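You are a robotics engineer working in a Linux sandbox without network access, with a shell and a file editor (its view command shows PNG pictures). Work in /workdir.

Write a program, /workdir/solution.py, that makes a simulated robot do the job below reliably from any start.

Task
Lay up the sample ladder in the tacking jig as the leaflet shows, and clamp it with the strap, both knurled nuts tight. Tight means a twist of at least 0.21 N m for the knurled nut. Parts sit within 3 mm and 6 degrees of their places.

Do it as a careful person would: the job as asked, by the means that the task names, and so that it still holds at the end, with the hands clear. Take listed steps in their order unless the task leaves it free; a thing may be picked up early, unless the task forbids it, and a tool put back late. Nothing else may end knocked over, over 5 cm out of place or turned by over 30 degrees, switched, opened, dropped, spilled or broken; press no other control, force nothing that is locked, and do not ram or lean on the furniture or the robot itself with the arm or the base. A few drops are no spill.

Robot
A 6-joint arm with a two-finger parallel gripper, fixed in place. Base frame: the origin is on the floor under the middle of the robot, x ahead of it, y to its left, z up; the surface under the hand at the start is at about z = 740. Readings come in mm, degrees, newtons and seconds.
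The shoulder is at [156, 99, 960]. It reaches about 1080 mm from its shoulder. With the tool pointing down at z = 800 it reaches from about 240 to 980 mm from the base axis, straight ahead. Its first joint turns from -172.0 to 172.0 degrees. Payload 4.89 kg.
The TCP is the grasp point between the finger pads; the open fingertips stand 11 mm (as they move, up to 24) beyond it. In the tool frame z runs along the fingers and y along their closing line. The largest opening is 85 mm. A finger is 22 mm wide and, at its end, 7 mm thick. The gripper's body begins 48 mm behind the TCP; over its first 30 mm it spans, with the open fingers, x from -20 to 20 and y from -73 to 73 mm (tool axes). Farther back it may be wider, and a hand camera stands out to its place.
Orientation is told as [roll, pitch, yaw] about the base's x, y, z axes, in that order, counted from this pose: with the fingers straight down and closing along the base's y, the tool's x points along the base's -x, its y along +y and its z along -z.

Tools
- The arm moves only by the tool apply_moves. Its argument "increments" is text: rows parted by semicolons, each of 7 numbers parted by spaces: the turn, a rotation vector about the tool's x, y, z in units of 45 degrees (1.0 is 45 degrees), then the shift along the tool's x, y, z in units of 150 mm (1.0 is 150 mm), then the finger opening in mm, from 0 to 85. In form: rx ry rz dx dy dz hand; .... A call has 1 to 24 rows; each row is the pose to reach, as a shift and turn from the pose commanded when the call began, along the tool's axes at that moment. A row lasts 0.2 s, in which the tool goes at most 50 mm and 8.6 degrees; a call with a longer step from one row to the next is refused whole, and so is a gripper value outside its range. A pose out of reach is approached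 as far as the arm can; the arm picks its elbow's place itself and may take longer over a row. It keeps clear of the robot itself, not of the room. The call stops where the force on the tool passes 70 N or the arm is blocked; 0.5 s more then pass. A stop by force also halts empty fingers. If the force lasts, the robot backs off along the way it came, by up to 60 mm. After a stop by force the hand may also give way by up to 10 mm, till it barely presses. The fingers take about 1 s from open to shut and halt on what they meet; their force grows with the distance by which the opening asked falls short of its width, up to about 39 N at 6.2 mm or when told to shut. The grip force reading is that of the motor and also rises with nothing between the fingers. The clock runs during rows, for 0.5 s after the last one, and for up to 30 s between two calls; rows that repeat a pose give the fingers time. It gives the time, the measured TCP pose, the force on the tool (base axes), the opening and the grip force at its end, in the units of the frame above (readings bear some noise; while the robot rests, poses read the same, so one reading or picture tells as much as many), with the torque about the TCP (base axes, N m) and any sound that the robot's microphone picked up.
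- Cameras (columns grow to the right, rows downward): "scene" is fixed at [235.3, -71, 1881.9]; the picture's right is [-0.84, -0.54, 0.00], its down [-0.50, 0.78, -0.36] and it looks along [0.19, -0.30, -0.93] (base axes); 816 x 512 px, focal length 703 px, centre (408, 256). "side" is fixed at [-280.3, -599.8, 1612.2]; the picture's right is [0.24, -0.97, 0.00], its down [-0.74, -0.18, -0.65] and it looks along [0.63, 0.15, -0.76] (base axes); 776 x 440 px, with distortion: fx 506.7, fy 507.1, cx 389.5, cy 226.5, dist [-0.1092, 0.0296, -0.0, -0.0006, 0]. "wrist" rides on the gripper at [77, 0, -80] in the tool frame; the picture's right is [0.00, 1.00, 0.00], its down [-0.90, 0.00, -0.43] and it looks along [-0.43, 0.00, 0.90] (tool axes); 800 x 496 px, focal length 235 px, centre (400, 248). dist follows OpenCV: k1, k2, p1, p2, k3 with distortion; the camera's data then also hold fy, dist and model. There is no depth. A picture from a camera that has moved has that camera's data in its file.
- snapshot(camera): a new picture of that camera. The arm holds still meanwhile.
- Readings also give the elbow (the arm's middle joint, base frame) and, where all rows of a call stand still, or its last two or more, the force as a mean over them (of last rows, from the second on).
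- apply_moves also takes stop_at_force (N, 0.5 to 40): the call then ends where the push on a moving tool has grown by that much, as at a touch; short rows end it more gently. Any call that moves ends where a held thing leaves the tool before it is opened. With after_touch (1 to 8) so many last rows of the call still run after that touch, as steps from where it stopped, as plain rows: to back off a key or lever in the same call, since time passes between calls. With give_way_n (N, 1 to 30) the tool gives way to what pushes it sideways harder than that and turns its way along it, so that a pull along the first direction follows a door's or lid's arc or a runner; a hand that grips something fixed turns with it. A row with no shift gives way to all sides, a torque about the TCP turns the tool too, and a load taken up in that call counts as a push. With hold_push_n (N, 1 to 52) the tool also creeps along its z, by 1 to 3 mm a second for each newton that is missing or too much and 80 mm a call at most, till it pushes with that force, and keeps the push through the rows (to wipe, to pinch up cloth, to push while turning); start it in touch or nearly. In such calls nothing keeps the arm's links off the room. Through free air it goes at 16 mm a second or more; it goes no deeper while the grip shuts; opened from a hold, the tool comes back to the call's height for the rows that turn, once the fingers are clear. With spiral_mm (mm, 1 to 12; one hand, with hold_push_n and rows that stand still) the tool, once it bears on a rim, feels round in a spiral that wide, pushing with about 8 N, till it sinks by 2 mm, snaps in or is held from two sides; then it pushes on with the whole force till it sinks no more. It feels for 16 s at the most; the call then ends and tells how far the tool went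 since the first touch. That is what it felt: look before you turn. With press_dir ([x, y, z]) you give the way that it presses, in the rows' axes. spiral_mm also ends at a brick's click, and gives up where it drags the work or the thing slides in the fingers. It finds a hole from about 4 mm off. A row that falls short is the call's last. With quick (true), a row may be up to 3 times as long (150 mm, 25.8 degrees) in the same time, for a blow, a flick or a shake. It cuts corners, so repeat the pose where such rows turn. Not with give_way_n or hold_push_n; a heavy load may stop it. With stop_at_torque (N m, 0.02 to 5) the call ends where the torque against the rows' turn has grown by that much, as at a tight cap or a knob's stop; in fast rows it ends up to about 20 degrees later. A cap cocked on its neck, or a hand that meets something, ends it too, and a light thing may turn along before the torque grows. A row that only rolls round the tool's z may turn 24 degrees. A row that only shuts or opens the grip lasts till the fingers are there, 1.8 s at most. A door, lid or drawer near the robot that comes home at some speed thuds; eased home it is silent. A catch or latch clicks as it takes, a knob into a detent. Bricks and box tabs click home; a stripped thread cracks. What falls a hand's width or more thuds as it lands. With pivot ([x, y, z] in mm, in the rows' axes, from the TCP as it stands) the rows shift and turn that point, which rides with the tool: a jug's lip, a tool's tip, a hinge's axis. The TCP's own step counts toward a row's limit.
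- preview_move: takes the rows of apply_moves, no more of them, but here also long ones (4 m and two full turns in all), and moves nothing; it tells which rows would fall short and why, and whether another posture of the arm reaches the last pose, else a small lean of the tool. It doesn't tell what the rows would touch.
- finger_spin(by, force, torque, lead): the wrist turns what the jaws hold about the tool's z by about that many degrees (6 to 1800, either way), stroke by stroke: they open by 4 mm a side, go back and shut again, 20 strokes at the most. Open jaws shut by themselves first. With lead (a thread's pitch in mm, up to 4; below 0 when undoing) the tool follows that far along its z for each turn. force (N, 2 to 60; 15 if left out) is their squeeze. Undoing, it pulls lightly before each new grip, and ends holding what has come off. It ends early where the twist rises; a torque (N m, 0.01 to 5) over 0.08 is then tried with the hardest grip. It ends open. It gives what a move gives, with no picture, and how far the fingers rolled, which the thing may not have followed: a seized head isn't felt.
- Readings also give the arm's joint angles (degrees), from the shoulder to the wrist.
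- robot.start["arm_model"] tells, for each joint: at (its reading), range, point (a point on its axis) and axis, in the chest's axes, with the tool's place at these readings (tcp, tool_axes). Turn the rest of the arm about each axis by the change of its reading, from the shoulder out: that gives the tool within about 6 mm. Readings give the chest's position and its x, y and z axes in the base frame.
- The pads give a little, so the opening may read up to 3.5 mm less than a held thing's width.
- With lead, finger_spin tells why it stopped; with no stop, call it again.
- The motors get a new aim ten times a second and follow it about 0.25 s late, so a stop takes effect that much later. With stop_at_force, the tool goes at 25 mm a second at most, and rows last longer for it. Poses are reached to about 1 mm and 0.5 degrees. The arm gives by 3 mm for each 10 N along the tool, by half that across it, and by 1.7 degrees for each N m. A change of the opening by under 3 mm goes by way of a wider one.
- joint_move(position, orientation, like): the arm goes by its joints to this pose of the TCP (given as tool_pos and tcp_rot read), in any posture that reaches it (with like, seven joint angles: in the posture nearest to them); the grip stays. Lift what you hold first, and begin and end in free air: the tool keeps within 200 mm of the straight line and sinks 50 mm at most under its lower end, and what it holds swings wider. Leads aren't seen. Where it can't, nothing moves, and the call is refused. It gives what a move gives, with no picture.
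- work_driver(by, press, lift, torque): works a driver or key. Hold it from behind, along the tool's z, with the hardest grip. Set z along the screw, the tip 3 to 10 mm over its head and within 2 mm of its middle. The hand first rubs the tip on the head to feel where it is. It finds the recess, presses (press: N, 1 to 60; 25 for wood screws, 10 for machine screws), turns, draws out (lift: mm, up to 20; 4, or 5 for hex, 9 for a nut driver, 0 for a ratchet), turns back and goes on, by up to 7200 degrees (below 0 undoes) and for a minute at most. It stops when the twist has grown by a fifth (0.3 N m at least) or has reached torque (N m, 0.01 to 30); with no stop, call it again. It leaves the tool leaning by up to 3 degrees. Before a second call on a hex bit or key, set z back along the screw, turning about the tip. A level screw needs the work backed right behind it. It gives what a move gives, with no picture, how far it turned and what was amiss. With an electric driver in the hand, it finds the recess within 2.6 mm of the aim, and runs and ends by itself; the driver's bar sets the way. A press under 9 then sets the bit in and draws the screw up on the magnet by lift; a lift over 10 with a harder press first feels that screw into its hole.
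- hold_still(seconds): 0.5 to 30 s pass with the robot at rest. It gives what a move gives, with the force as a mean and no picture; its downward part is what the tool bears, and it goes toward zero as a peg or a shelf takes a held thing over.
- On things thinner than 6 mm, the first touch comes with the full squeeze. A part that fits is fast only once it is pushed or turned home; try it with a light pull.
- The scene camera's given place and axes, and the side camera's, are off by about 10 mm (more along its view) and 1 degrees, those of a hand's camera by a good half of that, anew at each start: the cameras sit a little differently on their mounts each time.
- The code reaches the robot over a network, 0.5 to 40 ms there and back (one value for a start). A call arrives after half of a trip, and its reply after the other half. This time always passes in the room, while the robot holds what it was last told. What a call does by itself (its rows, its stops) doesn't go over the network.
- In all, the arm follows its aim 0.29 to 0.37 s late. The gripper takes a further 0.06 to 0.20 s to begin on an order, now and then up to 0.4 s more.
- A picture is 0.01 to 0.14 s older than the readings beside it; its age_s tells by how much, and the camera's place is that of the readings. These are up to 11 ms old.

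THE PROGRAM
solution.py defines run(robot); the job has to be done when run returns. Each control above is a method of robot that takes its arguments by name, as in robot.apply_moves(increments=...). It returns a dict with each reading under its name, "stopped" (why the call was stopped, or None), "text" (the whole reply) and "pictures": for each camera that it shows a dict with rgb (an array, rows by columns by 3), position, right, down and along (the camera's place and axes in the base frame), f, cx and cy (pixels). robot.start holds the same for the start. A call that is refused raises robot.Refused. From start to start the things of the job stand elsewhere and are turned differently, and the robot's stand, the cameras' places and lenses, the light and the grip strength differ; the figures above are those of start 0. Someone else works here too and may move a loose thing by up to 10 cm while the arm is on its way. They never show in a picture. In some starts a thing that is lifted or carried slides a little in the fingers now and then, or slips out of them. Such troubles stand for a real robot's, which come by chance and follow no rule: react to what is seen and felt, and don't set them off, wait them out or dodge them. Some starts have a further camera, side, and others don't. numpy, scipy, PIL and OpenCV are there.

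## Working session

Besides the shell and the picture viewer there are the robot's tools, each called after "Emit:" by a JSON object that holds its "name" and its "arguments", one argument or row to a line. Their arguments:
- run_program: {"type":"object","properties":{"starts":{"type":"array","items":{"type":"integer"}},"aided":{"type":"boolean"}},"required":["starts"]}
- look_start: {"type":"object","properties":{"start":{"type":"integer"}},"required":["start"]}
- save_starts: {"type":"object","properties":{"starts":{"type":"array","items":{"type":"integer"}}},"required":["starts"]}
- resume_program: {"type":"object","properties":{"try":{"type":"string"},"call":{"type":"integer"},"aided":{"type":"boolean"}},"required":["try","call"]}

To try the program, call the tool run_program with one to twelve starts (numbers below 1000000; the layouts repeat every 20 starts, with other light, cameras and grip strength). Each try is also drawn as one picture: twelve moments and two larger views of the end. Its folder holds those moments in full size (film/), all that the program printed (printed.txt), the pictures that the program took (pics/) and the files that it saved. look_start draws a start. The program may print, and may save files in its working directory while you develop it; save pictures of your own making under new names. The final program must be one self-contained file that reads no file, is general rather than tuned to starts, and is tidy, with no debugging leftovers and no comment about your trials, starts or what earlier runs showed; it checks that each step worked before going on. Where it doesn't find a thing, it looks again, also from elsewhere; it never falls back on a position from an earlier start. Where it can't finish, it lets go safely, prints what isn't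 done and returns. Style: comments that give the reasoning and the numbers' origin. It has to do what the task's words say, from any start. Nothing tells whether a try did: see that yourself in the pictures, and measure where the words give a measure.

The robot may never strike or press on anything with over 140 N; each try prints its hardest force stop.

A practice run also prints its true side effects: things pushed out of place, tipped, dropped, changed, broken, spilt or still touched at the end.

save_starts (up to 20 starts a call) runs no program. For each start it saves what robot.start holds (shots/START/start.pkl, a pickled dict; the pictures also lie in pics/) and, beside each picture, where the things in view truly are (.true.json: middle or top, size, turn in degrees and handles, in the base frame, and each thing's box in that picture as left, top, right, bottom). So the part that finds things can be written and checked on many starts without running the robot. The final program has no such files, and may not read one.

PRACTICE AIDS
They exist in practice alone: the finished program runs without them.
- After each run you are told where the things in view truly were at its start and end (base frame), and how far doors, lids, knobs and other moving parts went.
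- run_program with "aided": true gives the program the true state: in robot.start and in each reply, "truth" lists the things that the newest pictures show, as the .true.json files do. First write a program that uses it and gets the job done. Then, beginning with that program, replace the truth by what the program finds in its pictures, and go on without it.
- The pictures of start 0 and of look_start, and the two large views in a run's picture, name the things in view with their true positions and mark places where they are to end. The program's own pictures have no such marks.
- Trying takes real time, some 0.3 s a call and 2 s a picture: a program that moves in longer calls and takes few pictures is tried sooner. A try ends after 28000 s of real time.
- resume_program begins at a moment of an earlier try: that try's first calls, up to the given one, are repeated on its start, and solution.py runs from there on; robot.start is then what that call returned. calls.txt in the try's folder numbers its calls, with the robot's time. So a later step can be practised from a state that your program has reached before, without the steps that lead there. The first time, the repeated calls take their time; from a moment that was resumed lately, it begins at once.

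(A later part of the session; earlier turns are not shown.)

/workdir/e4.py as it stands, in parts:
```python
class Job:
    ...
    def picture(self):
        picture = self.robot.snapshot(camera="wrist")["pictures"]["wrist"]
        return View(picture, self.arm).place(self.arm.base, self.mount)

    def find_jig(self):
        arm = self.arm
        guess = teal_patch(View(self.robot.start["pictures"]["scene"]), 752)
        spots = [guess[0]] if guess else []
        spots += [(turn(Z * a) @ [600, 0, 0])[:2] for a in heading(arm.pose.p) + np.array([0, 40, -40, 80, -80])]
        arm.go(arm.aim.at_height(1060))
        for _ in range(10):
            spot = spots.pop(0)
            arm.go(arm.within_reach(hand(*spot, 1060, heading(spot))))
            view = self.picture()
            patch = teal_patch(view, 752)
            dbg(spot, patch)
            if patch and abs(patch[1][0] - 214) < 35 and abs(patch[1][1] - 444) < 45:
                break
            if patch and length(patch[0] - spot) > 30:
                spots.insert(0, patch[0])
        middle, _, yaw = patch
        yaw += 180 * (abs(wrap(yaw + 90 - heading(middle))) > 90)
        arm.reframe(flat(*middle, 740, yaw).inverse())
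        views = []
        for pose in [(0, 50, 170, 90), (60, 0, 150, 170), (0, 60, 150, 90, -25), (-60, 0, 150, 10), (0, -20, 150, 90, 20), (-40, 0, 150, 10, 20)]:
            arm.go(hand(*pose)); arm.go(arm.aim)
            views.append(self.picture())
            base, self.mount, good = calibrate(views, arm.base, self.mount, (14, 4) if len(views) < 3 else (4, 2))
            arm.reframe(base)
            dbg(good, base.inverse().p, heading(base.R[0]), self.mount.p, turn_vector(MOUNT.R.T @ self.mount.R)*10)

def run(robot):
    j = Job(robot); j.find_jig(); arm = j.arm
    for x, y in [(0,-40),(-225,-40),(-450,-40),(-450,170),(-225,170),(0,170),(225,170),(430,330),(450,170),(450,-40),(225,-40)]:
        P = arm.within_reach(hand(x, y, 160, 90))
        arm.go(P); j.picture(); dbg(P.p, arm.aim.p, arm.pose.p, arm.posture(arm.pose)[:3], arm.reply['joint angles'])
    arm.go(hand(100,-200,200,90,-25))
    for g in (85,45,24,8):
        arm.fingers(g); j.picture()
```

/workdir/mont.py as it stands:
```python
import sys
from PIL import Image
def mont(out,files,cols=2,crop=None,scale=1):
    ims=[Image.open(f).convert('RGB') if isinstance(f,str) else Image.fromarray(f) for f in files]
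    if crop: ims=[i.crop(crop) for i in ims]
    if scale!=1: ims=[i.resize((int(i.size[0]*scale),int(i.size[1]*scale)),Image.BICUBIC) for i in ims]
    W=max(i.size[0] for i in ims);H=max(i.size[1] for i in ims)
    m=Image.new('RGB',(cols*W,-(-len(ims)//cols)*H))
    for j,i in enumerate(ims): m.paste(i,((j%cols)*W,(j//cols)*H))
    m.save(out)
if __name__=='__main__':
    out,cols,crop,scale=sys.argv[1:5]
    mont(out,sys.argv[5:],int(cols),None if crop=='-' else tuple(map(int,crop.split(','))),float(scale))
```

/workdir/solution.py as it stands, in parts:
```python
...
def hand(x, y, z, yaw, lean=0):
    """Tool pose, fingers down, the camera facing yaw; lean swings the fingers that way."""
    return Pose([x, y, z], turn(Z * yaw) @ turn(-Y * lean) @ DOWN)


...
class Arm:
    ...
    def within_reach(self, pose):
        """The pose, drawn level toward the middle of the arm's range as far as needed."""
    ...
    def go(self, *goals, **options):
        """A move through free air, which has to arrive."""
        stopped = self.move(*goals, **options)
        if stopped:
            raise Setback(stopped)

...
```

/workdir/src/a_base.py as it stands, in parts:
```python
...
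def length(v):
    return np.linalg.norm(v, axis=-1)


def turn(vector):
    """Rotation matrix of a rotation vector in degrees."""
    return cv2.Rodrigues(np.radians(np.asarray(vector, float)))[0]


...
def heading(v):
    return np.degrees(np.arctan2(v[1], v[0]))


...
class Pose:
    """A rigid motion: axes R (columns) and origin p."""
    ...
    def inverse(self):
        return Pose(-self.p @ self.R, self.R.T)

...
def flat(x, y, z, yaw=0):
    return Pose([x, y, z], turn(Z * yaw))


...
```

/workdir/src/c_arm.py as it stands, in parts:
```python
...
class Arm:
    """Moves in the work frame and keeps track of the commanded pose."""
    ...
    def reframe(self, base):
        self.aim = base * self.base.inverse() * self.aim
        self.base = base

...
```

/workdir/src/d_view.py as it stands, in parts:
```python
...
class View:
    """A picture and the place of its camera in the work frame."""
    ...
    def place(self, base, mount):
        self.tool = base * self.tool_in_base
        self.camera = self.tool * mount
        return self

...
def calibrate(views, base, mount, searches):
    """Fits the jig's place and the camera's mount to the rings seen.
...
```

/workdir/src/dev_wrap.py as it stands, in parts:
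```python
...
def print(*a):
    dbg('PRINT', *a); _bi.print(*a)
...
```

View /tmp/m.png

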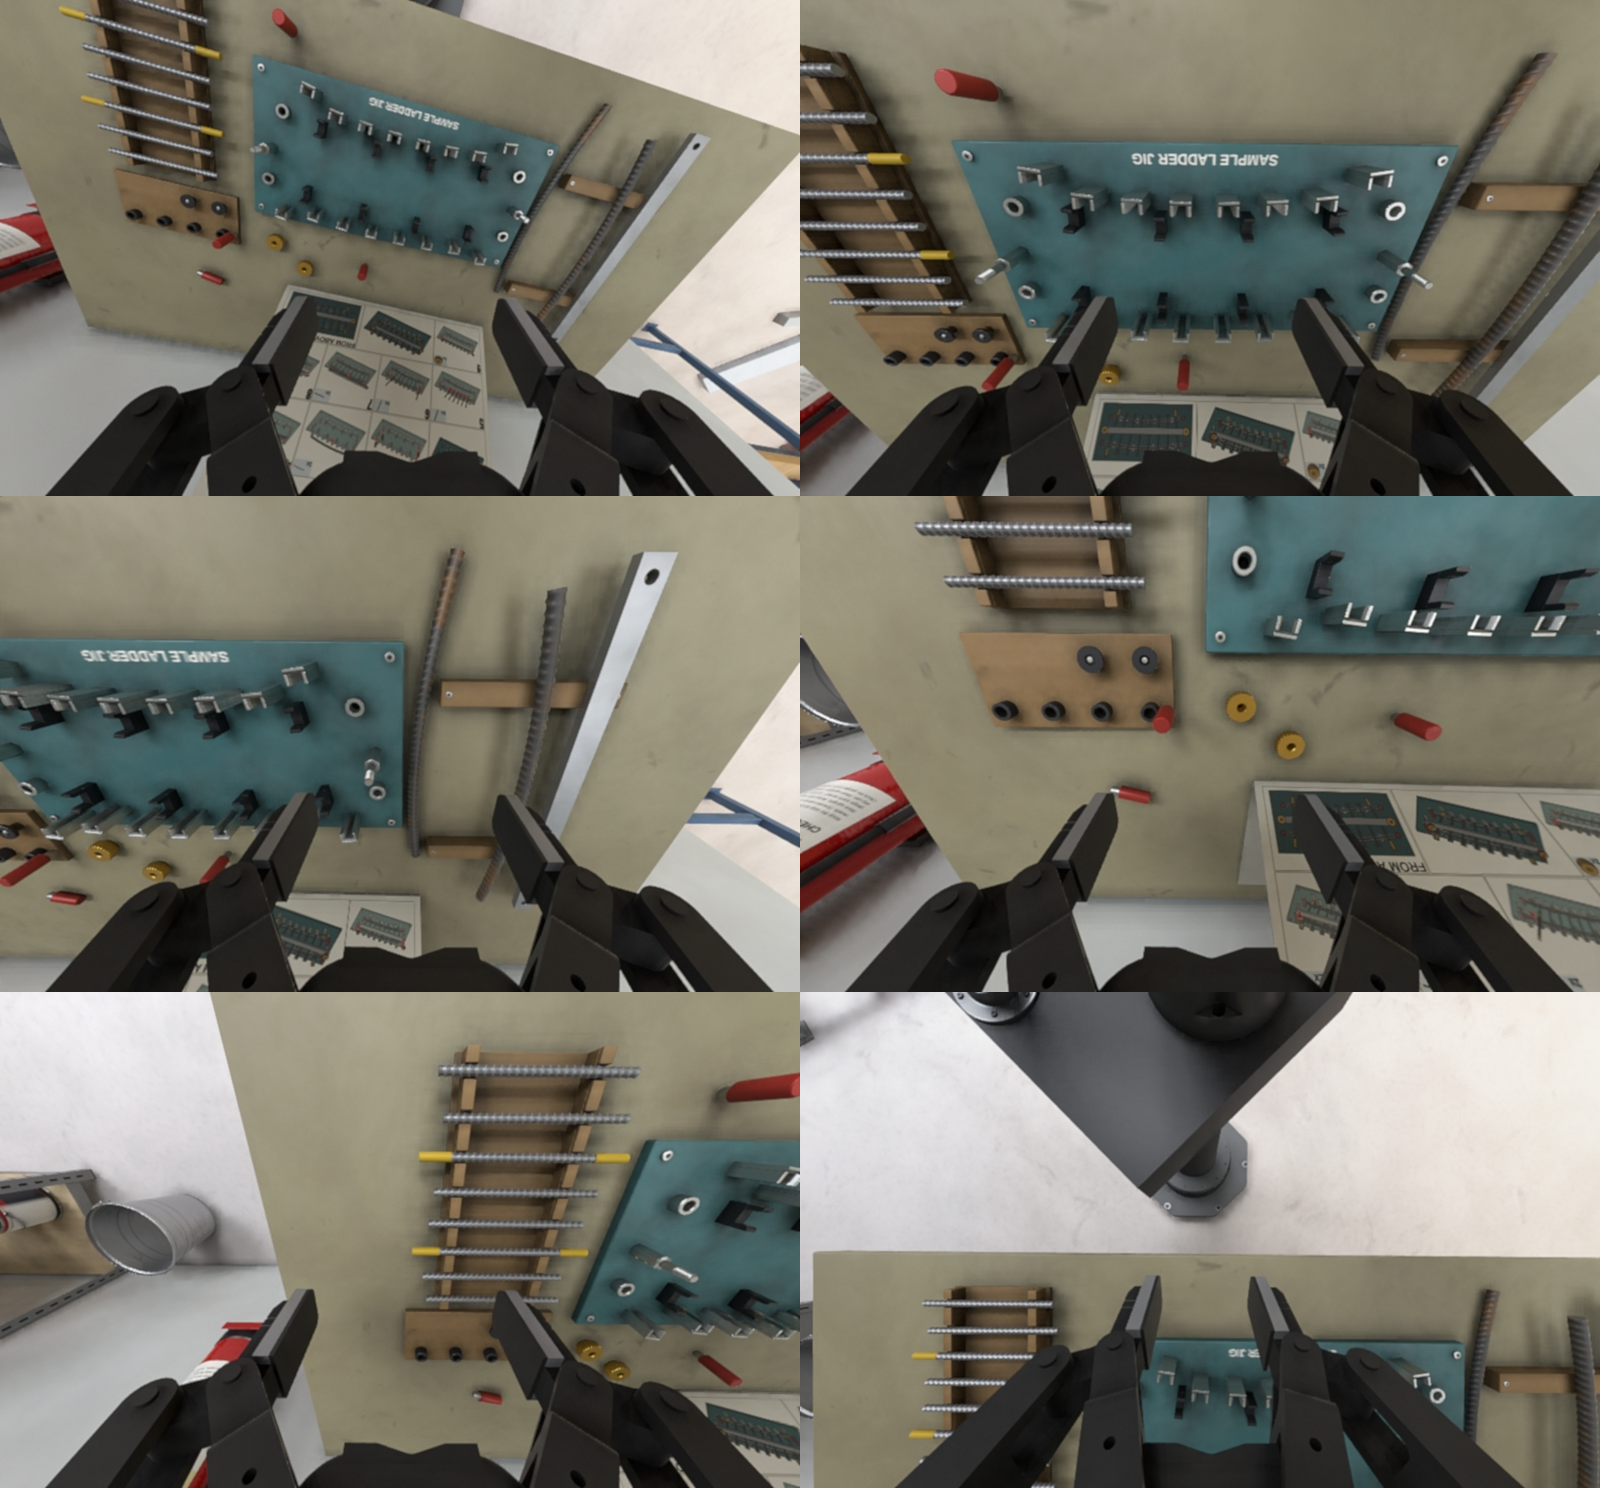

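```bash
cd /workdir && python3 - <<'E'
s=open('e4.py').read()
s=s.replace("[(0, 50, 170, 90), (60, 0, 150, 170), (0, 60, 150, 90, -25), (-60, 0, 150, 10), (0, -20, 150, 90, 20), (-40, 0, 150, 10, 20)]","[(0, 50, 170, 90), (60, 0, 150, 170), (0, 60, 150, 90, -25), (170, 20, 110, 90), (0, -20, 150, 90, 20), (-60, 0, 150, 10), (-170, 20, 110, 90)]")
s=s.replace("arm.go(hand(*pose)); arm.go(arm.aim)","arm.go(hand(*pose), hand(*pose))")
s=s[:s.index("def run(robot)")]+'''def run(robot):
    j = Job(robot); j.find_jig(); arm = j.arm
    for x, y in [(-270,-60),(-450,-60),(-450,170),(-270,170),(-90,170),(90,170),(270,170),(450,170),(450,-60),(270,-60),(90,-80),(-90,-80)]:
        P = arm.within_reach(hand(x, y, 160, 90))
        arm.go(P, P); j.picture()
    for x, y in [(-400,340),(480,360)]:
        P = arm.within_reach(hand(x, y, 160, 90))
        arm.go(arm.within_reach(hand(x,150,160,90)), P, P, stop_at_force=None) if 0 else arm.go(arm.within_reach(hand(x,150,160,90)), P, P)
        j.picture(); arm.go(arm.within_reach(hand(x,150,160,90)))
'''
open('e5.py','w').write(s)
E
cat src/{a_base,b_model,c_arm,d_view}.py e5.py src/dev_wrap.py > solution.py
python3 - <<'E'
import sys; sys.path.insert(0,'/workdir')
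from mont import mont
mont('/tmp/m.png',[f'/workdir/shots/{s}/pics/000_scene.png' for s in range(20)],5,None,0.42)
E
```

```text
(no output)
```

View /tmp/m.png

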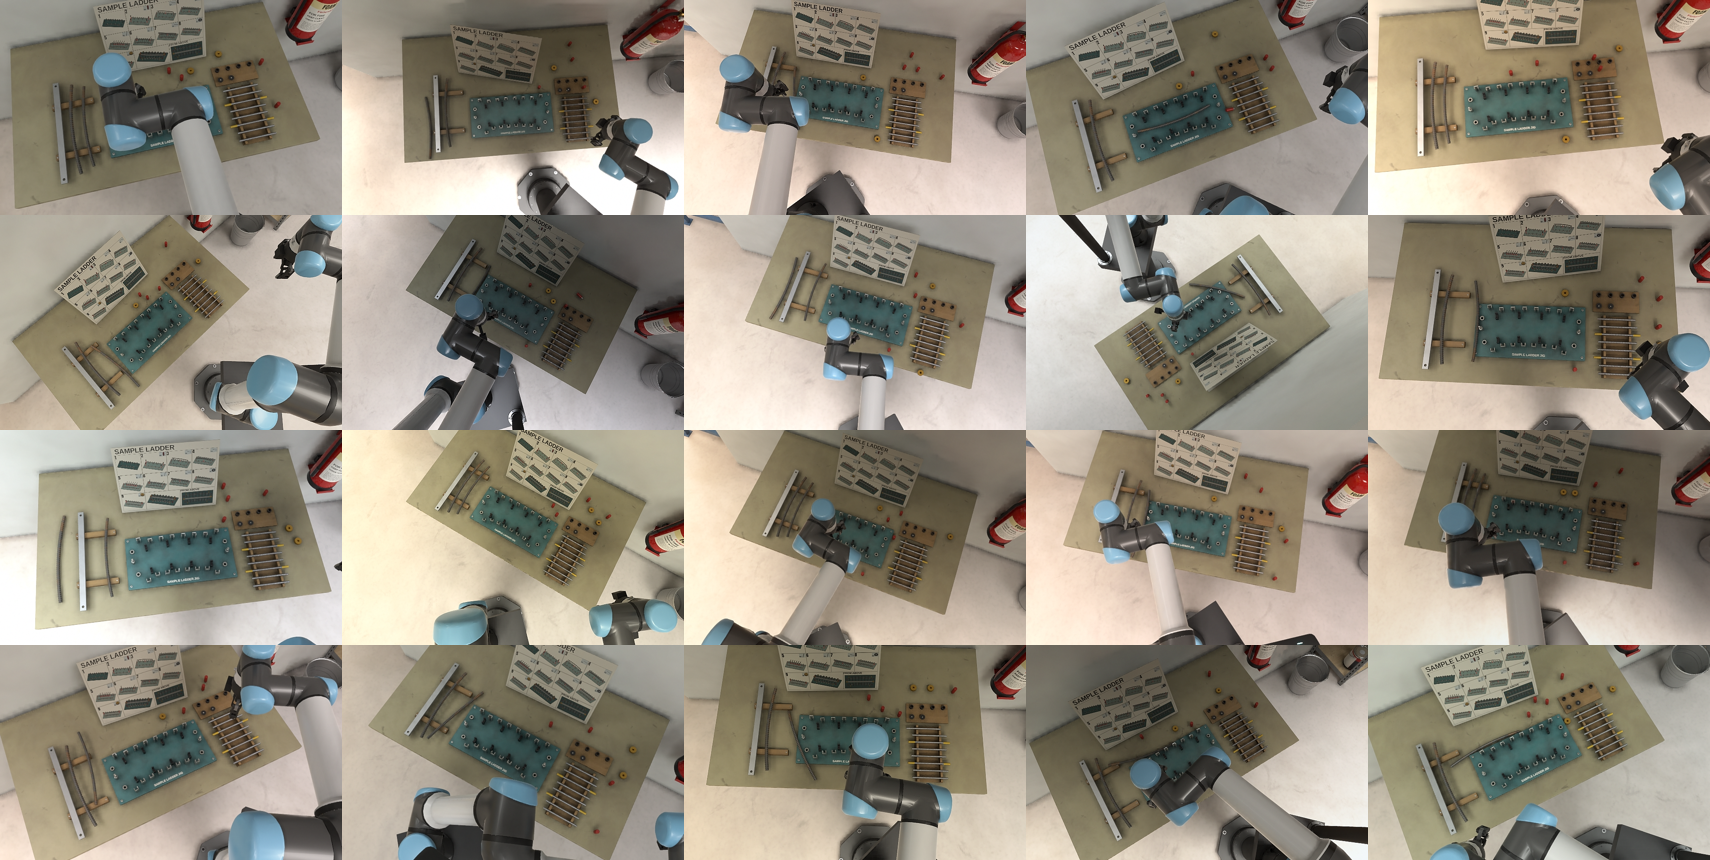

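```bash
cd /workdir && sed -i 's/(-400,340)/(-440,340)/' e5.py && cat src/{a_base,b_model,c_arm,d_view}.py e5.py src/dev_wrap.py > solution.py
```

```text
(no output)
```

Emit:
{"name": "run_program", "arguments": {
  "starts": [1,2,3,5,8,9,12,16,17,18,19,7],
  "aided": true
}}

```text
start 1: the program ran to its end; ended at 61 s after 48 calls; force stops 0; side effects: none; picture: runs/006_start1/film.png
truly, at the start (base frame, mm): thick curved bar middle [900.0, -83.0, 765.0], turned -45.0 degrees; thin curved bar middle [925.0, 46.0, 746.0], turned 137.0 degrees; long end bar middle [313.0, -479.0, 764.0], turned -135.0 degrees; short cross bar middle [264.0, -440.0, 764.0], turned -134.0 degrees; short cross bar middle [296.0, -454.0, 764.0], turned -135.0 degrees; short cross bar middle [335.0, -500.0, 764.0], turned -135.0 degrees; short cross bar middle [355.0, -525.0, 764.0], turned -135.0 degrees; short cross bar middle [397.0, -570.0, 764.0], turned -135.0 degrees; short cross bar middle [423.0, -588.0, 764.0], turned -135.0 degrees; long end bar middle [377.0, -546.0, 764.0], turned -135.0 degrees; stop pin middle [609.0, -514.0, 763.0], turned 167.0 degrees; stop pin middle [423.0, -672.0, 771.0], turned -45.0 degrees; stop pin middle [637.0, -817.0, 763.0], turned 99.0 degrees; stop pin middle [570.0, -756.0, 763.0], turned -172.0 degrees; hold-down strap middle [940.0, -43.0, 763.0], turned -45.0 degrees; clamp washer middle [511.0, -579.0, 759.0], turned -135.0 degrees
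truly, at the end (base frame, mm): thick curved bar middle [900.0, -83.0, 765.0], turned -45.0 degrees; thin curved bar middle [925.0, 46.0, 746.0], turned 137.0 degrees; long end bar middle [313.0, -479.0, 764.0], turned -135.0 degrees; short cross bar middle [264.0, -440.0, 764.0], turned -134.0 degrees; short cross bar middle [296.0, -454.0, 764.0], turned -135.0 degrees; short cross bar middle [335.0, -500.0, 764.0], turned -135.0 degrees; short cross bar middle [355.0, -525.0, 764.0], turned -135.0 degrees; short cross bar middle [397.0, -570.0, 764.0], turned -135.0 degrees; short cross bar middle [423.0, -588.0, 764.0], turned -135.0 degrees; long end bar middle [377.0, -546.0, 764.0], turned -135.0 degrees; stop pin middle [609.0, -514.0, 763.0], turned 167.0 degrees; stop pin middle [423.0, -672.0, 771.0], turned -45.0 degrees; stop pin middle [637.0, -817.0, 763.0], turned 99.0 degrees; stop pin middle [570.0, -756.0, 763.0], turned -172.0 degrees; hold-down strap middle [940.0, -43.0, 763.0], turned -45.0 degrees; clamp washer middle [511.0, -579.0, 759.0], turned -135.0 degrees

start 2: the program ran to its end; ended at 61 s after 48 calls; force stops 0; side effects: none; picture: runs/006_start2/film.png
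truly, at the start (base frame, mm): thick curved bar middle [723.0, -189.0, 765.0], turned -45.0 degrees; thin curved bar middle [594.0, -236.0, 761.0], turned -29.0 degrees; long end bar middle [137.0, -585.0, 764.0], turned -135.0 degrees; short cross bar middle [91.0, -543.0, 764.0], turned -135.0 degrees; short cross bar middle [111.0, -567.0, 764.0], turned -135.0 degrees; short cross bar middle [159.0, -607.0, 764.0], turned -135.0 degrees; short cross bar middle [178.0, -631.0, 764.0], turned -135.0 degrees; short cross bar middle [220.0, -677.0, 764.0], turned -135.0 degrees; short cross bar middle [246.0, -694.0, 764.0], turned -135.0 degrees; long end bar middle [200.0, -653.0, 764.0], turned -135.0 degrees; stop pin middle [237.0, -931.0, 763.0], turned 175.0 degrees; stop pin middle [346.0, -854.0, 763.0], turned 135.0 degrees; stop pin middle [433.0, -883.0, 763.0], turned 57.0 degrees; stop pin middle [399.0, -803.0, 763.0], turned 17.0 degrees; hold-down strap middle [763.0, -149.0, 763.0], turned -45.0 degrees; clamp washer middle [335.0, -685.0, 759.0], turned -135.0 degrees
truly, at the end (base frame, mm): thick curved bar middle [723.0, -189.0, 765.0], turned -45.0 degrees; thin curved bar middle [594.0, -236.0, 761.0], turned -29.0 degrees; long end bar middle [137.0, -585.0, 764.0], turned -135.0 degrees; short cross bar middle [91.0, -543.0, 764.0], turned -135.0 degrees; short cross bar middle [111.0, -567.0, 764.0], turned -135.0 degrees; short cross bar middle [159.0, -607.0, 764.0], turned -135.0 degrees; short cross bar middle [178.0, -631.0, 764.0], turned -135.0 degrees; short cross bar middle [220.0, -677.0, 764.0], turned -135.0 degrees; short cross bar middle [246.0, -694.0, 764.0], turned -135.0 degrees; long end bar middle [200.0, -653.0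, 764.0], turned -135.0 degrees; stop pin middle [237.0, -931.0, 763.0], turned 175.0 degrees; stop pin middle [346.0, -854.0, 763.0], turned 135.0 degrees; stop pin middle [433.0, -883.0, 763.0], turned 57.0 degrees; stop pin middle [399.0, -803.0, 763.0], turned 17.0 degrees; hold-down strap middle [763.0, -149.0, 763.0], turned -45.0 degrees; clamp washer middle [335.0, -685.0, 759.0], turned -135.0 degrees

start 3: the program ran to its end; ended at 58 s after 48 calls; force stops 0; side effects: none; picture: runs/006_start3/film.png
truly, at the start (base frame, mm): thick curved bar middle [759.0, -153.0, 765.0], turned -45.0 degrees; thin curved bar middle [498.0, -370.0, 758.0], turned 45.0 degrees; long end bar middle [172.0, -549.0, 764.0], turned -135.0 degrees; short cross bar middle [126.0, -508.0, 764.0], turned -135.0 degrees; short cross bar middle [146.0, -532.0, 764.0], turned -135.0 degrees; short cross bar middle [194.0, -571.0, 764.0], turned -135.0 degrees; short cross bar middle [214.0, -595.0, 764.0], turned -135.0 degrees; short cross bar middle [256.0, -641.0, 764.0], turned -135.0 degrees; short cross bar middle [282.0, -659.0, 764.0], turned -135.0 degrees; long end bar middle [236.0, -617.0, 764.0], turned -135.0 degrees; stop pin middle [188.0, -775.0, 763.0], turned 3.0 degrees; stop pin middle [289.0, -518.0, 753.0], turned -78.0 degrees; stop pin middle [234.0, -815.0, 763.0], turned -129.0 degrees; stop pin middle [514.0, -599.0, 763.0], turned -138.0 degrees; hold-down strap middle [798.0, -114.0, 763.0], turned -45.0 degrees; clamp washer middle [370.0, -650.0, 759.0], turned -135.0 degrees
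truly, at the end (base frame, mm): thick curved bar middle [759.0, -153.0, 765.0], turned -45.0 degrees; thin curved bar middle [498.0, -370.0, 758.0], turned 45.0 degrees; long end bar middle [172.0, -549.0, 764.0], turned -135.0 degrees; short cross bar middle [126.0, -508.0, 764.0], turned -135.0 degrees; short cross bar middle [146.0, -532.0, 764.0], turned -135.0 degrees; short cross bar middle [194.0, -571.0, 764.0], turned -135.0 degrees; short cross bar middle [214.0, -595.0, 764.0], turned -135.0 degrees; short cross bar middle [256.0, -641.0, 764.0], turned -135.0 degrees; short cross bar middle [282.0, -659.0, 764.0], turned -135.0 degrees; long end bar middle [236.0, -617.0, 764.0], turned -135.0 degrees; stop pin middle [188.0, -775.0, 763.0], turned 3.0 degrees; stop pin middle [289.0, -518.0, 753.0], turned -78.0 degrees; stop pin middle [234.0, -815.0, 763.0], turned -129.0 degrees; stop pin middle [514.0, -599.0, 763.0], turned -138.0 degrees; hold-down strap middle [798.0, -114.0, 763.0], turned -45.0 degrees; clamp washer middle [370.0, -650.0, 759.0], turned -135.0 degrees

start 5: the program ran to its end; ended at 62 s after 48 calls; force stops 0; side effects: none; picture: runs/006_start5/film.png
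truly, at the start (base frame, mm): thick curved bar middle [829.0, -153.0, 765.0], turned -45.0 degrees; thin curved bar middle [730.0, -178.0, 753.0], turned -37.0 degrees; long end bar middle [243.0, -549.0, 764.0], turned -135.0 degrees; short cross bar middle [197.0, -508.0, 764.0], turned -135.0 degrees; short cross bar middle [217.0, -532.0, 764.0], turned -135.0 degrees; short cross bar middle [265.0, -571.0, 764.0], turned -135.0 degrees; short cross bar middle [284.0, -595.0, 764.0], turned -135.0 degrees; short cross bar middle [326.0, -641.0, 764.0], turned -135.0 degrees; short cross bar middle [352.0, -659.0, 764.0], turned -135.0 degrees; long end bar middle [306.0, -617.0, 764.0], turned -135.0 degrees; stop pin middle [624.0, -576.0, 763.0], turned 108.0 degrees; stop pin middle [513.0, -618.0, 763.0], turned -1.0 degrees; stop pin middle [579.0, -560.0, 763.0], turned -17.0 degrees; stop pin middle [486.0, -905.0, 763.0], turned 28.0 degrees; hold-down strap middle [869.0, -113.0, 763.0], turned -45.0 degrees; clamp washer middle [441.0, -650.0, 759.0], turned -135.0 degrees
truly, at the end (base frame, mm): thick curved bar middle [829.0, -153.0, 765.0], turned -45.0 degrees; thin curved bar middle [730.0, -178.0, 753.0], turned -37.0 degrees; long end bar middle [243.0, -549.0, 764.0], turned -135.0 degrees; short cross bar middle [197.0, -508.0, 764.0], turned -135.0 degrees; short cross bar middle [217.0, -532.0, 764.0], turned -135.0 degrees; short cross bar middle [265.0, -571.0, 764.0], turned -135.0 degrees; short cross bar middle [284.0, -595.0, 764.0], turned -135.0 degrees; short cross bar middle [326.0, -641.0, 764.0], turned -135.0 degrees; short cross bar middle [352.0, -659.0, 764.0], turned -135.0 degrees; long end bar middle [306.0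, -617.0, 764.0], turned -135.0 degrees; stop pin middle [624.0, -576.0, 763.0], turned 108.0 degrees; stop pin middle [513.0, -618.0, 763.0], turned -1.0 degrees; stop pin middle [579.0, -560.0, 763.0], turned -17.0 degrees; stop pin middle [486.0, -905.0, 763.0], turned 28.0 degrees; hold-down strap middle [869.0, -113.0, 763.0], turned -45.0 degrees; clamp washer middle [441.0, -650.0, 759.0], turned -135.0 degrees

start 8: the program ran to its end; ended at 58 s after 48 calls; force stops 0; side effects: none; picture: runs/006_start8/film.png
truly, at the start (base frame, mm): thick curved bar middle [794.0, -189.0, 765.0], turned -45.0 degrees; thin curved bar middle [594.0, -228.0, 754.0], turned -4.0 degrees; long end bar middle [207.0, -585.0, 764.0], turned -135.0 degrees; short cross bar middle [161.0, -543.0, 764.0], turned -135.0 degrees; short cross bar middle [181.0, -567.0, 764.0], turned -135.0 degrees; short cross bar middle [229.0, -607.0, 764.0], turned -135.0 degrees; short cross bar middle [249.0, -631.0, 764.0], turned -135.0 degrees; short cross bar middle [291.0, -677.0, 764.0], turned -135.0 degrees; short cross bar middle [317.0, -694.0, 764.0], turned -135.0 degrees; long end bar middle [271.0, -653.0, 764.0], turned -135.0 degrees; stop pin middle [517.0, -627.0, 763.0], turned 38.0 degrees; stop pin middle [392.0, -878.0, 763.0], turned -57.0 degrees; stop pin middle [425.0, -907.0, 763.0], turned 31.0 degrees; stop pin middle [313.0, -897.0, 763.0], turned -87.0 degrees; hold-down strap middle [834.0, -149.0, 763.0], turned -45.0 degrees; clamp washer middle [405.0, -685.0, 759.0], turned -135.0 degrees
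truly, at the end (base frame, mm): thick curved bar middle [794.0, -189.0, 765.0], turned -45.0 degrees; thin curved bar middle [594.0, -228.0, 754.0], turned -4.0 degrees; long end bar middle [207.0, -585.0, 764.0], turned -135.0 degrees; short cross bar middle [161.0, -543.0, 764.0], turned -135.0 degrees; short cross bar middle [181.0, -567.0, 764.0], turned -135.0 degrees; short cross bar middle [229.0, -607.0, 764.0], turned -135.0 degrees; short cross bar middle [249.0, -631.0, 764.0], turned -135.0 degrees; short cross bar middle [291.0, -677.0, 764.0], turned -135.0 degrees; short cross bar middle [317.0, -694.0, 764.0], turned -135.0 degrees; long end bar middle [271.0, -653.0, 764.0], turned -135.0 degrees; stop pin middle [517.0, -627.0, 763.0], turned 38.0 degrees; stop pin middle [392.0, -878.0, 763.0], turned -57.0 degrees; stop pin middle [425.0, -907.0, 763.0], turned 31.0 degrees; stop pin middle [313.0, -897.0, 763.0], turned -87.0 degrees; hold-down strap middle [834.0, -149.0, 763.0], turned -45.0 degrees; clamp washer middle [405.0, -685.0, 759.0], turned -135.0 degrees

start 9: the program ran to its end; ended at 61 s after 48 calls; force stops 0; side effects: none; picture: runs/006_start9/film.png
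truly, at the start (base frame, mm): thick curved bar middle [829.0, -83.0, 765.0], turned -45.0 degrees; thin curved bar middle [739.0, -170.0, 758.0], turned 138.0 degrees; long end bar middle [243.0, -479.0, 764.0], turned -135.0 degrees; short cross bar middle [197.0, -437.0, 764.0], turned -135.0 degrees; short cross bar middle [216.0, -461.0, 764.0], turned -135.0 degrees; short cross bar middle [264.0, -501.0, 764.0], turned -135.0 degrees; short cross bar middle [284.0, -525.0, 764.0], turned -135.0 degrees; short cross bar middle [326.0, -571.0, 764.0], turned -135.0 degrees; short cross bar middle [352.0, -588.0, 764.0], turned -135.0 degrees; long end bar middle [306.0, -547.0, 764.0], turned -135.0 degrees; stop pin middle [295.0, -778.0, 763.0], turned -172.0 degrees; stop pin middle [322.0, -326.0, 763.0], turned -18.0 degrees; stop pin middle [402.0, -784.0, 763.0], turned -149.0 degrees; stop pin middle [218.0, -687.0, 763.0], turned 127.0 degrees; hold-down strap middle [869.0, -43.0, 763.0], turned -45.0 degrees; clamp washer middle [441.0, -579.0, 759.0], turned -135.0 degrees
truly, at the end (base frame, mm): thick curved bar middle [829.0, -83.0, 765.0], turned -45.0 degrees; thin curved bar middle [739.0, -170.0, 758.0], turned 138.0 degrees; long end bar middle [243.0, -479.0, 764.0], turned -135.0 degrees; short cross bar middle [197.0, -437.0, 764.0], turned -135.0 degrees; short cross bar middle [216.0, -461.0, 764.0], turned -135.0 degrees; short cross bar middle [264.0, -501.0, 764.0], turned -135.0 degrees; short cross bar middle [284.0, -525.0, 764.0], turned -135.0 degrees; short cross bar middle [326.0, -571.0, 764.0], turned -135.0 degrees; short cross bar middle [352.0, -588.0, 764.0], turned -135.0 degrees; long end bar middle [306.0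, -547.0, 764.0], turned -135.0 degrees; stop pin middle [295.0, -778.0, 763.0], turned -172.0 degrees; stop pin middle [322.0, -326.0, 763.0], turned -18.0 degrees; stop pin middle [402.0, -784.0, 763.0], turned -149.0 degrees; stop pin middle [218.0, -687.0, 763.0], turned 127.0 degrees; hold-down strap middle [869.0, -43.0, 763.0], turned -45.0 degrees; clamp washer middle [441.0, -579.0, 759.0], turned -135.0 degrees

start 12: the program ran to its end; ended at 56 s after 48 calls; force stops 0; side effects: none; picture: runs/006_start12/film.png
truly, at the start (base frame, mm): thick curved bar middle [829.0, -224.0, 765.0], turned -45.0 degrees; thin curved bar middle [794.0, -260.0, 764.0], turned -45.0 degrees; long end bar middle [243.0, -620.0, 764.0], turned -135.0 degrees; short cross bar middle [197.0, -578.0, 764.0], turned -135.0 degrees; short cross bar middle [218.0, -601.0, 764.0], turned -134.0 degrees; short cross bar middle [265.0, -642.0, 764.0], turned -135.0 degrees; short cross bar middle [285.0, -666.0, 764.0], turned -135.0 degrees; short cross bar middle [326.0, -712.0, 764.0], turned -135.0 degrees; short cross bar middle [352.0, -730.0, 764.0], turned -135.0 degrees; long end bar middle [306.0, -688.0, 764.0], turned -135.0 degrees; stop pin middle [327.0, -423.0, 763.0], turned -20.0 degrees; stop pin middle [542.0, -751.0, 763.0], turned 110.0 degrees; stop pin middle [537.0, -671.0, 763.0], turned -133.0 degrees; stop pin middle [434.0, -654.0, 763.0], turned 133.0 degrees; hold-down strap middle [869.0, -184.0, 763.0], turned -45.0 degrees; clamp washer middle [441.0, -720.0, 759.0], turned -135.0 degrees
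truly, at the end (base frame, mm): thick curved bar middle [829.0, -224.0, 765.0], turned -45.0 degrees; thin curved bar middle [794.0, -260.0, 764.0], turned -45.0 degrees; long end bar middle [243.0, -620.0, 764.0], turned -135.0 degrees; short cross bar middle [197.0, -578.0, 764.0], turned -135.0 degrees; short cross bar middle [218.0, -601.0, 764.0], turned -134.0 degrees; short cross bar middle [265.0, -642.0, 764.0], turned -135.0 degrees; short cross bar middle [285.0, -666.0, 764.0], turned -135.0 degrees; short cross bar middle [326.0, -712.0, 764.0], turned -135.0 degrees; short cross bar middle [352.0, -730.0, 764.0], turned -135.0 degrees; long end bar middle [306.0, -688.0, 764.0], turned -135.0 degrees; stop pin middle [327.0, -423.0, 763.0], turned -20.0 degrees; stop pin middle [542.0, -751.0, 763.0], turned 110.0 degrees; stop pin middle [537.0, -671.0, 763.0], turned -133.0 degrees; stop pin middle [434.0, -654.0, 763.0], turned 133.0 degrees; hold-down strap middle [869.0, -184.0, 763.0], turned -45.0 degrees; clamp washer middle [441.0, -720.0, 759.0], turned -135.0 degrees

start 16: the program ran to its end; ended at 60 s after 48 calls; force stops 0; side effects: none; picture: runs/006_start16/film.png
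truly, at the start (base frame, mm): thick curved bar middle [688.0, -153.0, 765.0], turned -45.0 degrees; thin curved bar middle [621.0, -198.0, 758.0], turned -59.0 degrees; long end bar middle [101.0, -549.0, 764.0], turned -135.0 degrees; short cross bar middle [55.0, -508.0, 764.0], turned -135.0 degrees; short cross bar middle [81.0, -526.0, 764.0], turned -135.0 degrees; short cross bar middle [123.0, -571.0, 764.0], turned -135.0 degrees; short cross bar middle [143.0, -595.0, 764.0], turned -135.0 degrees; short cross bar middle [185.0, -641.0, 764.0], turned -135.0 degrees; short cross bar middle [211.0, -659.0, 764.0], turned -135.0 degrees; long end bar middle [165.0, -617.0, 764.0], turned -135.0 degrees; stop pin middle [-39.0, -629.0, 763.0], turned -32.0 degrees; stop pin middle [377.0, -758.0, 763.0], turned -99.0 degrees; stop pin middle [127.0, -759.0, 763.0], turned 102.0 degrees; stop pin middle [450.0, -597.0, 763.0], turned 150.0 degrees; hold-down strap middle [728.0, -114.0, 763.0], turned -45.0 degrees; clamp washer middle [299.0, -650.0, 759.0], turned -135.0 degrees
truly, at the end (base frame, mm): thick curved bar middle [688.0, -153.0, 765.0], turned -45.0 degrees; thin curved bar middle [621.0, -198.0, 758.0], turned -59.0 degrees; long end bar middle [101.0, -549.0, 764.0], turned -135.0 degrees; short cross bar middle [55.0, -508.0, 764.0], turned -135.0 degrees; short cross bar middle [81.0, -526.0, 764.0], turned -135.0 degrees; short cross bar middle [123.0, -571.0, 764.0], turned -135.0 degrees; short cross bar middle [143.0, -595.0, 764.0], turned -135.0 degrees; short cross bar middle [185.0, -641.0, 764.0], turned -135.0 degrees; short cross bar middle [211.0, -659.0, 764.0], turned -135.0 degrees; long end bar middle [165.0, -617.0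, 764.0], turned -135.0 degrees; stop pin middle [-39.0, -629.0, 763.0], turned -32.0 degrees; stop pin middle [377.0, -758.0, 763.0], turned -99.0 degrees; stop pin middle [127.0, -759.0, 763.0], turned 102.0 degrees; stop pin middle [450.0, -597.0, 763.0], turned 150.0 degrees; hold-down strap middle [728.0, -114.0, 763.0], turned -45.0 degrees; clamp washer middle [299.0, -650.0, 759.0], turned -135.0 degrees

start 17: the program ran to its end; ended at 56 s after 48 calls; force stops 0; side effects: none; picture: runs/006_start17/film.png
truly, at the start (base frame, mm): thick curved bar middle [829.0, -83.0, 765.0], turned -45.0 degrees; thin curved bar middle [683.0, -131.0, 755.0], turned -20.0 degrees; long end bar middle [243.0, -479.0, 764.0], turned -135.0 degrees; short cross bar middle [197.0, -437.0, 764.0], turned -135.0 degrees; short cross bar middle [217.0, -461.0, 764.0], turned -135.0 degrees; short cross bar middle [265.0, -501.0, 764.0], turned -135.0 degrees; short cross bar middle [284.0, -525.0, 764.0], turned -135.0 degrees; short cross bar middle [326.0, -571.0, 764.0], turned -135.0 degrees; short cross bar middle [367.0, -574.0, 764.0], turned -135.0 degrees; long end bar middle [306.0, -546.0, 764.0], turned -135.0 degrees; stop pin middle [635.0, -498.0, 763.0], turned -110.0 degrees; stop pin middle [554.0, -505.0, 763.0], turned -33.0 degrees; stop pin middle [485.0, -544.0, 763.0], turned -4.0 degrees; stop pin middle [396.0, -808.0, 763.0], turned 71.0 degrees; hold-down strap middle [869.0, -43.0, 763.0], turned -45.0 degrees; clamp washer middle [441.0, -579.0, 759.0], turned -135.0 degrees
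truly, at the end (base frame, mm): thick curved bar middle [829.0, -83.0, 765.0], turned -45.0 degrees; thin curved bar middle [683.0, -131.0, 755.0], turned -20.0 degrees; long end bar middle [243.0, -479.0, 764.0], turned -135.0 degrees; short cross bar middle [197.0, -437.0, 764.0], turned -135.0 degrees; short cross bar middle [217.0, -461.0, 764.0], turned -135.0 degrees; short cross bar middle [265.0, -501.0, 764.0], turned -135.0 degrees; short cross bar middle [284.0, -525.0, 764.0], turned -135.0 degrees; short cross bar middle [326.0, -571.0, 764.0], turned -135.0 degrees; short cross bar middle [367.0, -574.0, 764.0], turned -135.0 degrees; long end bar middle [306.0, -546.0, 764.0], turned -135.0 degrees; stop pin middle [635.0, -498.0, 763.0], turned -110.0 degrees; stop pin middle [554.0, -505.0, 763.0], turned -33.0 degrees; stop pin middle [485.0, -544.0, 763.0], turned -4.0 degrees; stop pin middle [396.0, -808.0, 763.0], turned 71.0 degrees; hold-down strap middle [869.0, -43.0, 763.0], turned -45.0 degrees; clamp washer middle [441.0, -579.0, 759.0], turned -135.0 degrees

start 18: the program ran to its end; ended at 55 s after 48 calls; force stops 0; side effects: none; picture: runs/006_start18/film.png
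truly, at the start (base frame, mm): thick curved bar middle [865.0, -118.0, 765.0], turned -45.0 degrees; thin curved bar middle [776.0, -328.0, 761.0], turned 34.0 degrees; long end bar middle [278.0, -514.0, 764.0], turned -135.0 degrees; short cross bar middle [232.0, -472.0, 764.0], turned -135.0 degrees; short cross bar middle [252.0, -496.0, 764.0], turned -135.0 degrees; short cross bar middle [300.0, -536.0, 764.0], turned -135.0 degrees; short cross bar middle [320.0, -560.0, 764.0], turned -135.0 degrees; short cross bar middle [362.0, -606.0, 764.0], turned -135.0 degrees; short cross bar middle [388.0, -624.0, 764.0], turned -135.0 degrees; long end bar middle [342.0, -582.0, 764.0], turned -135.0 degrees; stop pin middle [808.0, -417.0, 763.0], turned 38.0 degrees; stop pin middle [275.0, -736.0, 763.0], turned -156.0 degrees; stop pin middle [580.0, -544.0, 763.0], turned -78.0 degrees; stop pin middle [558.0, -861.0, 763.0], turned 8.0 degrees; hold-down strap middle [904.0, -78.0, 763.0], turned -45.0 degrees; clamp washer middle [476.0, -614.0, 759.0], turned -135.0 degrees
truly, at the end (base frame, mm): thick curved bar middle [865.0, -118.0, 765.0], turned -45.0 degrees; thin curved bar middle [776.0, -328.0, 761.0], turned 34.0 degrees; long end bar middle [278.0, -514.0, 764.0], turned -135.0 degrees; short cross bar middle [232.0, -472.0, 764.0], turned -135.0 degrees; short cross bar middle [252.0, -496.0, 764.0], turned -135.0 degrees; short cross bar middle [300.0, -536.0, 764.0], turned -135.0 degrees; short cross bar middle [320.0, -560.0, 764.0], turned -135.0 degrees; short cross bar middle [362.0, -606.0, 764.0], turned -135.0 degrees; short cross bar middle [388.0, -624.0, 764.0], turned -135.0 degrees; long end bar middle [342.0, -582.0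, 764.0], turned -135.0 degrees; stop pin middle [808.0, -417.0, 763.0], turned 38.0 degrees; stop pin middle [275.0, -736.0, 763.0], turned -156.0 degrees; stop pin middle [580.0, -544.0, 763.0], turned -78.0 degrees; stop pin middle [558.0, -861.0, 763.0], turned 8.0 degrees; hold-down strap middle [904.0, -78.0, 763.0], turned -45.0 degrees; clamp washer middle [476.0, -614.0, 759.0], turned -135.0 degrees

start 19: the program ran to its end; ended at 56 s after 48 calls; force stops 0; side effects: none; picture: runs/006_start19/film.png
truly, at the start (base frame, mm): thick curved bar middle [900.0, -153.0, 765.0], turned -45.0 degrees; thin curved bar middle [811.0, -350.0, 746.0], turned -132.0 degrees; long end bar middle [313.0, -549.0, 764.0], turned -135.0 degrees; short cross bar middle [267.0, -508.0, 764.0], turned -135.0 degrees; short cross bar middle [287.0, -532.0, 764.0], turned -135.0 degrees; short cross bar middle [335.0, -571.0, 764.0], turned -135.0 degrees; short cross bar middle [355.0, -595.0, 764.0], turned -135.0 degrees; short cross bar middle [397.0, -641.0, 764.0], turned -135.0 degrees; short cross bar middle [423.0, -659.0, 764.0], turned -135.0 degrees; long end bar middle [377.0, -617.0, 764.0], turned -135.0 degrees; stop pin middle [674.0, -551.0, 763.0], turned 29.0 degrees; stop pin middle [587.0, -785.0, 763.0], turned -119.0 degrees; stop pin middle [615.0, -638.0, 763.0], turned 43.0 degrees; stop pin middle [670.0, -630.0, 763.0], turned 101.0 degrees; hold-down strap middle [940.0, -113.0, 763.0], turned -45.0 degrees; clamp washer middle [511.0, -650.0, 759.0], turned -135.0 degrees
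truly, at the end (base frame, mm): thick curved bar middle [900.0, -153.0, 765.0], turned -45.0 degrees; thin curved bar middle [811.0, -350.0, 746.0], turned -132.0 degrees; long end bar middle [313.0, -549.0, 764.0], turned -135.0 degrees; short cross bar middle [267.0, -508.0, 764.0], turned -135.0 degrees; short cross bar middle [287.0, -532.0, 764.0], turned -135.0 degrees; short cross bar middle [335.0, -571.0, 764.0], turned -135.0 degrees; short cross bar middle [355.0, -595.0, 764.0], turned -135.0 degrees; short cross bar middle [397.0, -641.0, 764.0], turned -135.0 degrees; short cross bar middle [423.0, -659.0, 764.0], turned -135.0 degrees; long end bar middle [377.0, -617.0, 764.0], turned -135.0 degrees; stop pin middle [674.0, -551.0, 763.0], turned 29.0 degrees; stop pin middle [587.0, -785.0, 763.0], turned -119.0 degrees; stop pin middle [615.0, -638.0, 763.0], turned 43.0 degrees; stop pin middle [670.0, -630.0, 763.0], turned 101.0 degrees; hold-down strap middle [940.0, -113.0, 763.0], turned -45.0 degrees; clamp washer middle [511.0, -650.0, 759.0], turned -135.0 degrees

start 7: the program ran to its end; ended at 57 s after 48 calls; force stops 0; side effects: none; picture: runs/006_start7/film.png
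truly, at the start (base frame, mm): thick curved bar middle [998.0, -24.0, 747.0], turned 134.0 degrees; thin curved bar middle [900.0, -154.0, 764.0], turned -45.0 degrees; long end bar middle [349.0, -514.0, 764.0], turned -135.0 degrees; short cross bar middle [303.0, -472.0, 764.0], turned -135.0 degrees; short cross bar middle [323.0, -496.0, 764.0], turned -135.0 degrees; short cross bar middle [371.0, -536.0, 764.0], turned -135.0 degrees; short cross bar middle [391.0, -560.0, 764.0], turned -135.0 degrees; short cross bar middle [432.0, -606.0, 764.0], turned -135.0 degrees; short cross bar middle [458.0, -623.0, 764.0], turned -135.0 degrees; long end bar middle [412.0, -582.0, 764.0], turned -135.0 degrees; stop pin middle [373.0, -733.0, 763.0], turned -143.0 degrees; stop pin middle [437.0, -345.0, 763.0], turned 173.0 degrees; stop pin middle [723.0, -676.0, 763.0], turned -34.0 degrees; stop pin middle [623.0, -610.0, 763.0], turned 146.0 degrees; hold-down strap middle [975.0, -78.0, 763.0], turned -45.0 degrees; clamp washer middle [547.0, -614.0, 759.0], turned -135.0 degrees
truly, at the end (base frame, mm): thick curved bar middle [998.0, -24.0, 747.0], turned 134.0 degrees; thin curved bar middle [900.0, -154.0, 764.0], turned -45.0 degrees; long end bar middle [349.0, -514.0, 764.0], turned -135.0 degrees; short cross bar middle [303.0, -472.0, 764.0], turned -135.0 degrees; short cross bar middle [323.0, -496.0, 764.0], turned -135.0 degrees; short cross bar middle [371.0, -536.0, 764.0], turned -135.0 degrees; short cross bar middle [391.0, -560.0, 764.0], turned -135.0 degrees; short cross bar middle [432.0, -606.0, 764.0], turned -135.0 degrees; short cross bar middle [458.0, -623.0, 764.0], turned -135.0 degrees; long end bar middle [412.0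, -582.0, 764.0], turned -135.0 degrees; stop pin middle [373.0, -733.0, 763.0], turned -143.0 degrees; stop pin middle [437.0, -345.0, 763.0], turned 173.0 degrees; stop pin middle [723.0, -676.0, 763.0], turned -34.0 degrees; stop pin middle [623.0, -610.0, 763.0], turned 146.0 degrees; hold-down strap middle [975.0, -78.0, 763.0], turned -45.0 degrees; clamp washer middle [547.0, -614.0, 759.0], turned -135.0 degrees
```

```bash
cd /workdir && for s in 1 2 3 5 8 9 12 16 17 18 19 7; do tail -2 runs/006_start$s/log.txt | tr '\n' ' '; echo; done
cat > off.py <<'E'
"""Offline helpers: load a run's views, calibrated."""
import pickle, json, glob, os, sys, types, numpy as np, cv2
np.set_printoptions(suppress=True,precision=1,linewidth=200)
from mont import mont
def build(parts='abcdefgh'):
    src=''.join(open(f).read() for f in sorted(glob.glob('/workdir/src/[a-z]_*.py')))
    open('/tmp/sol.py','w').write(src)
    m=types.ModuleType('sol'); m.dbg=lambda *a:None; sys.modules['sol']=m
    exec(compile(src,'/tmp/sol.py','exec'),m.__dict__); return m
S=build()
def recs(run):
    out=[]; f=open(f'/workdir/runs/{run}/rec.pkl','rb')
    while True:
        try: out.append(pickle.load(f))
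        except Exception: return out
class FakeRobot: pass
def raw_views(run,only=None):
    R=recs(run); fr=FakeRobot(); fr.start=R[0][2]; arm=S.Arm(fr); views=[]
    files=sorted(glob.glob(f'/workdir/runs/{run}/pics/*_wrist.png'),key=lambda f:int(os.path.basename(f).split('_')[0]))[1:]
    k=0
    for n,(name,kw,r) in enumerate(R):
        if name=='snapshot' and kw['camera']=='wrist':
            if only is None or only(k,n):
                c=dict(r['pictures']['wrist']); c['rgb']=cv2.imread(files[k])[...,::-1].copy()
                v=S.View(c,arm); v.n=n; v.file=files[k]; v.truth=r.get('truth'); views.append(v)
            k+=1
        elif 'tool_pos' in r: arm.reply=r
    return views,R,arm
def true_jig(R):
    T=[t for _,_,r in R for t in r.get('truth',[]) if 'strap' in t['name']][0]
    g=np.array(T['centre'][:2])-(S.turn(S.Z*-135)@[-404,40,0])[:2]
    F=S.turn(S.Z*-135)[:2,:2]; k=np.round((g-[484.4,-370.9])@F/50)
    return S.flat(*(np.array([484.4,-370.9])+F@k*50),740,-135).inverse()
def load(run):
    views,R,arm=raw_views(run); cf=f'/workdir/runs/{run}/cal.pkl'
    tj=true_jig(R)
    if os.path.exists(cf): b,m=[S.Pose(*x) for x in pickle.load(open(cf,'rb'))]
    else:
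        b,m,g=S.calibrate(views[:7],tj,S.MOUNT,(14,4,2))
        near=[v for v in views if S.length(v.place(b,m).tool.p[:2])<330]
        b,m,g2=S.calibrate(near,b,m,(2,))
        e=b*tj.inverse(); print(run,g,g2,e.p.round(2).tolist(),round(S.heading(e.R[:,0]),3))
        pickle.dump([(x.p,x.R) for x in (b,m)],open(cf,'wb'))
    for v in views: v.place(b,m)
    T={}
    for _,_,r in R:
        for t in r.get('truth',[]): T[t['name'],tuple(t['centre'])]=(t['name'],tj(t['centre']),t['yaw']+135,t['tilt'])
    arm.reframe(b)
    return views,list(T.values()),arm
RUNS=['005_start23','005_start26']+[f'006_start{s}' for s in (1,2,3,5,7,8,9,12,16,17,18,19)]
E
python3 -c "
from off import *
for r in RUNS: load(r)
"
```

```text
17 42 [ 625.9 -300.   740.8] -135.06 [ 69.1   1.4 -69.5] [2.4 4.4 0.1] 48 real 26.88 cpu 1.46 
17 25 [ 442.2 -413.8  739.9] -135.0 [ 70.9   1.7 -81.7] [-4.4 -2.9  1.8] 48 real 28.21 cpu 1.39 
17 42 [ 484.4 -370.8  740.6] -134.95 [ 72.3   5.9 -69.9] [-3.  -0.  -0.4] 48 real 33.53 cpu 1.51 
17 42 [ 555.3 -371.1  740.7] -134.98 [ 81.8   1.7 -83.1] [-2.7  0.2  5.3] 48 real 30.88 cpu 1.46 
17 40 [ 519.9 -406.   740.3] -135.03 [ 81.5  -1.1 -84.6] [-8.   0.3  8.8] 48 real 27.29 cpu 1.44 
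17 35 [ 555.  -300.5  740.2] -134.99 [ 74.4   6.1 -79.5] [-2.1 -2.9 -1.2] 48 real 31.23 cpu 1.39 
17 39 [ 555.3 -441.8  740.6] -134.91 [ 75.9   5.4 -83. ] [ 5.   4.  -0.3] 48 real 29.84 cpu 1.51 
17 42 [ 413.7 -371.1  740.4] -134.96 [ 73.9  -7.8 -75.6] [3.8 1.  6.9] 48 real 33.47 cpu 1.47 
17 41 [ 554.9 -300.3  740.5] -135.05 [ 75.1   2.7 -78.7] [-1.8 -6.4  8.1] 48 real 26.48 cpu 1.43 
17 39 [ 590.2 -335.5  740.5] -135.04 [ 72.   -1.2 -77. ] [-1.8 -0.7  3.3] 48 real 31.97 cpu 1.5 
17 42 [ 625.9 -370.7  740.6] -134.99 [ 74.2   0.  -84.2] [-3.3  4.9  2.7] 48 real 30.6 cpu 1.4 
17 39 [ 660.7 -335.3  740.5] -134.96 [ 86.2  -1.5 -82.9] [-2.3  0.3 -2.7] 48 real 33.43 cpu 1.45 
005_start23 41 69 [-0.06, -0.02, -0.44] -0.011
005_start26 40 71 [-0.16, 0.28, -0.5] -0.008
006_start1 46 77 [0.16, 0.16, -0.7] -0.002
006_start2 40 67 [0.09, -0.4, -0.14] -0.022
006_start3 45 78 [0.11, 0.05, -0.52] -0.036
006_start5 45 80 [0.02, -0.3, -0.65] -0.023
006_start7 42 77 [-0.09, 0.49, -0.47] -0.026
006_start8 43 75 [0.24, 0.11, -0.25] -0.011
006_start9 39 62 [-0.28, -0.11, -0.22] -0.003
006_start12 41 70 [0.08, -0.33, -0.58] -0.025
006_start16 46 79 [-0.14, -0.16, -0.49] -0.028
006_start17 44 74 [-0.19, 0.12, -0.53] 0.006
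006_start18 44 72 [-0.1, 0.21, -0.4] 0.014
006_start19 45 80 [0.14, 0.04, -0.6] -0.02
```

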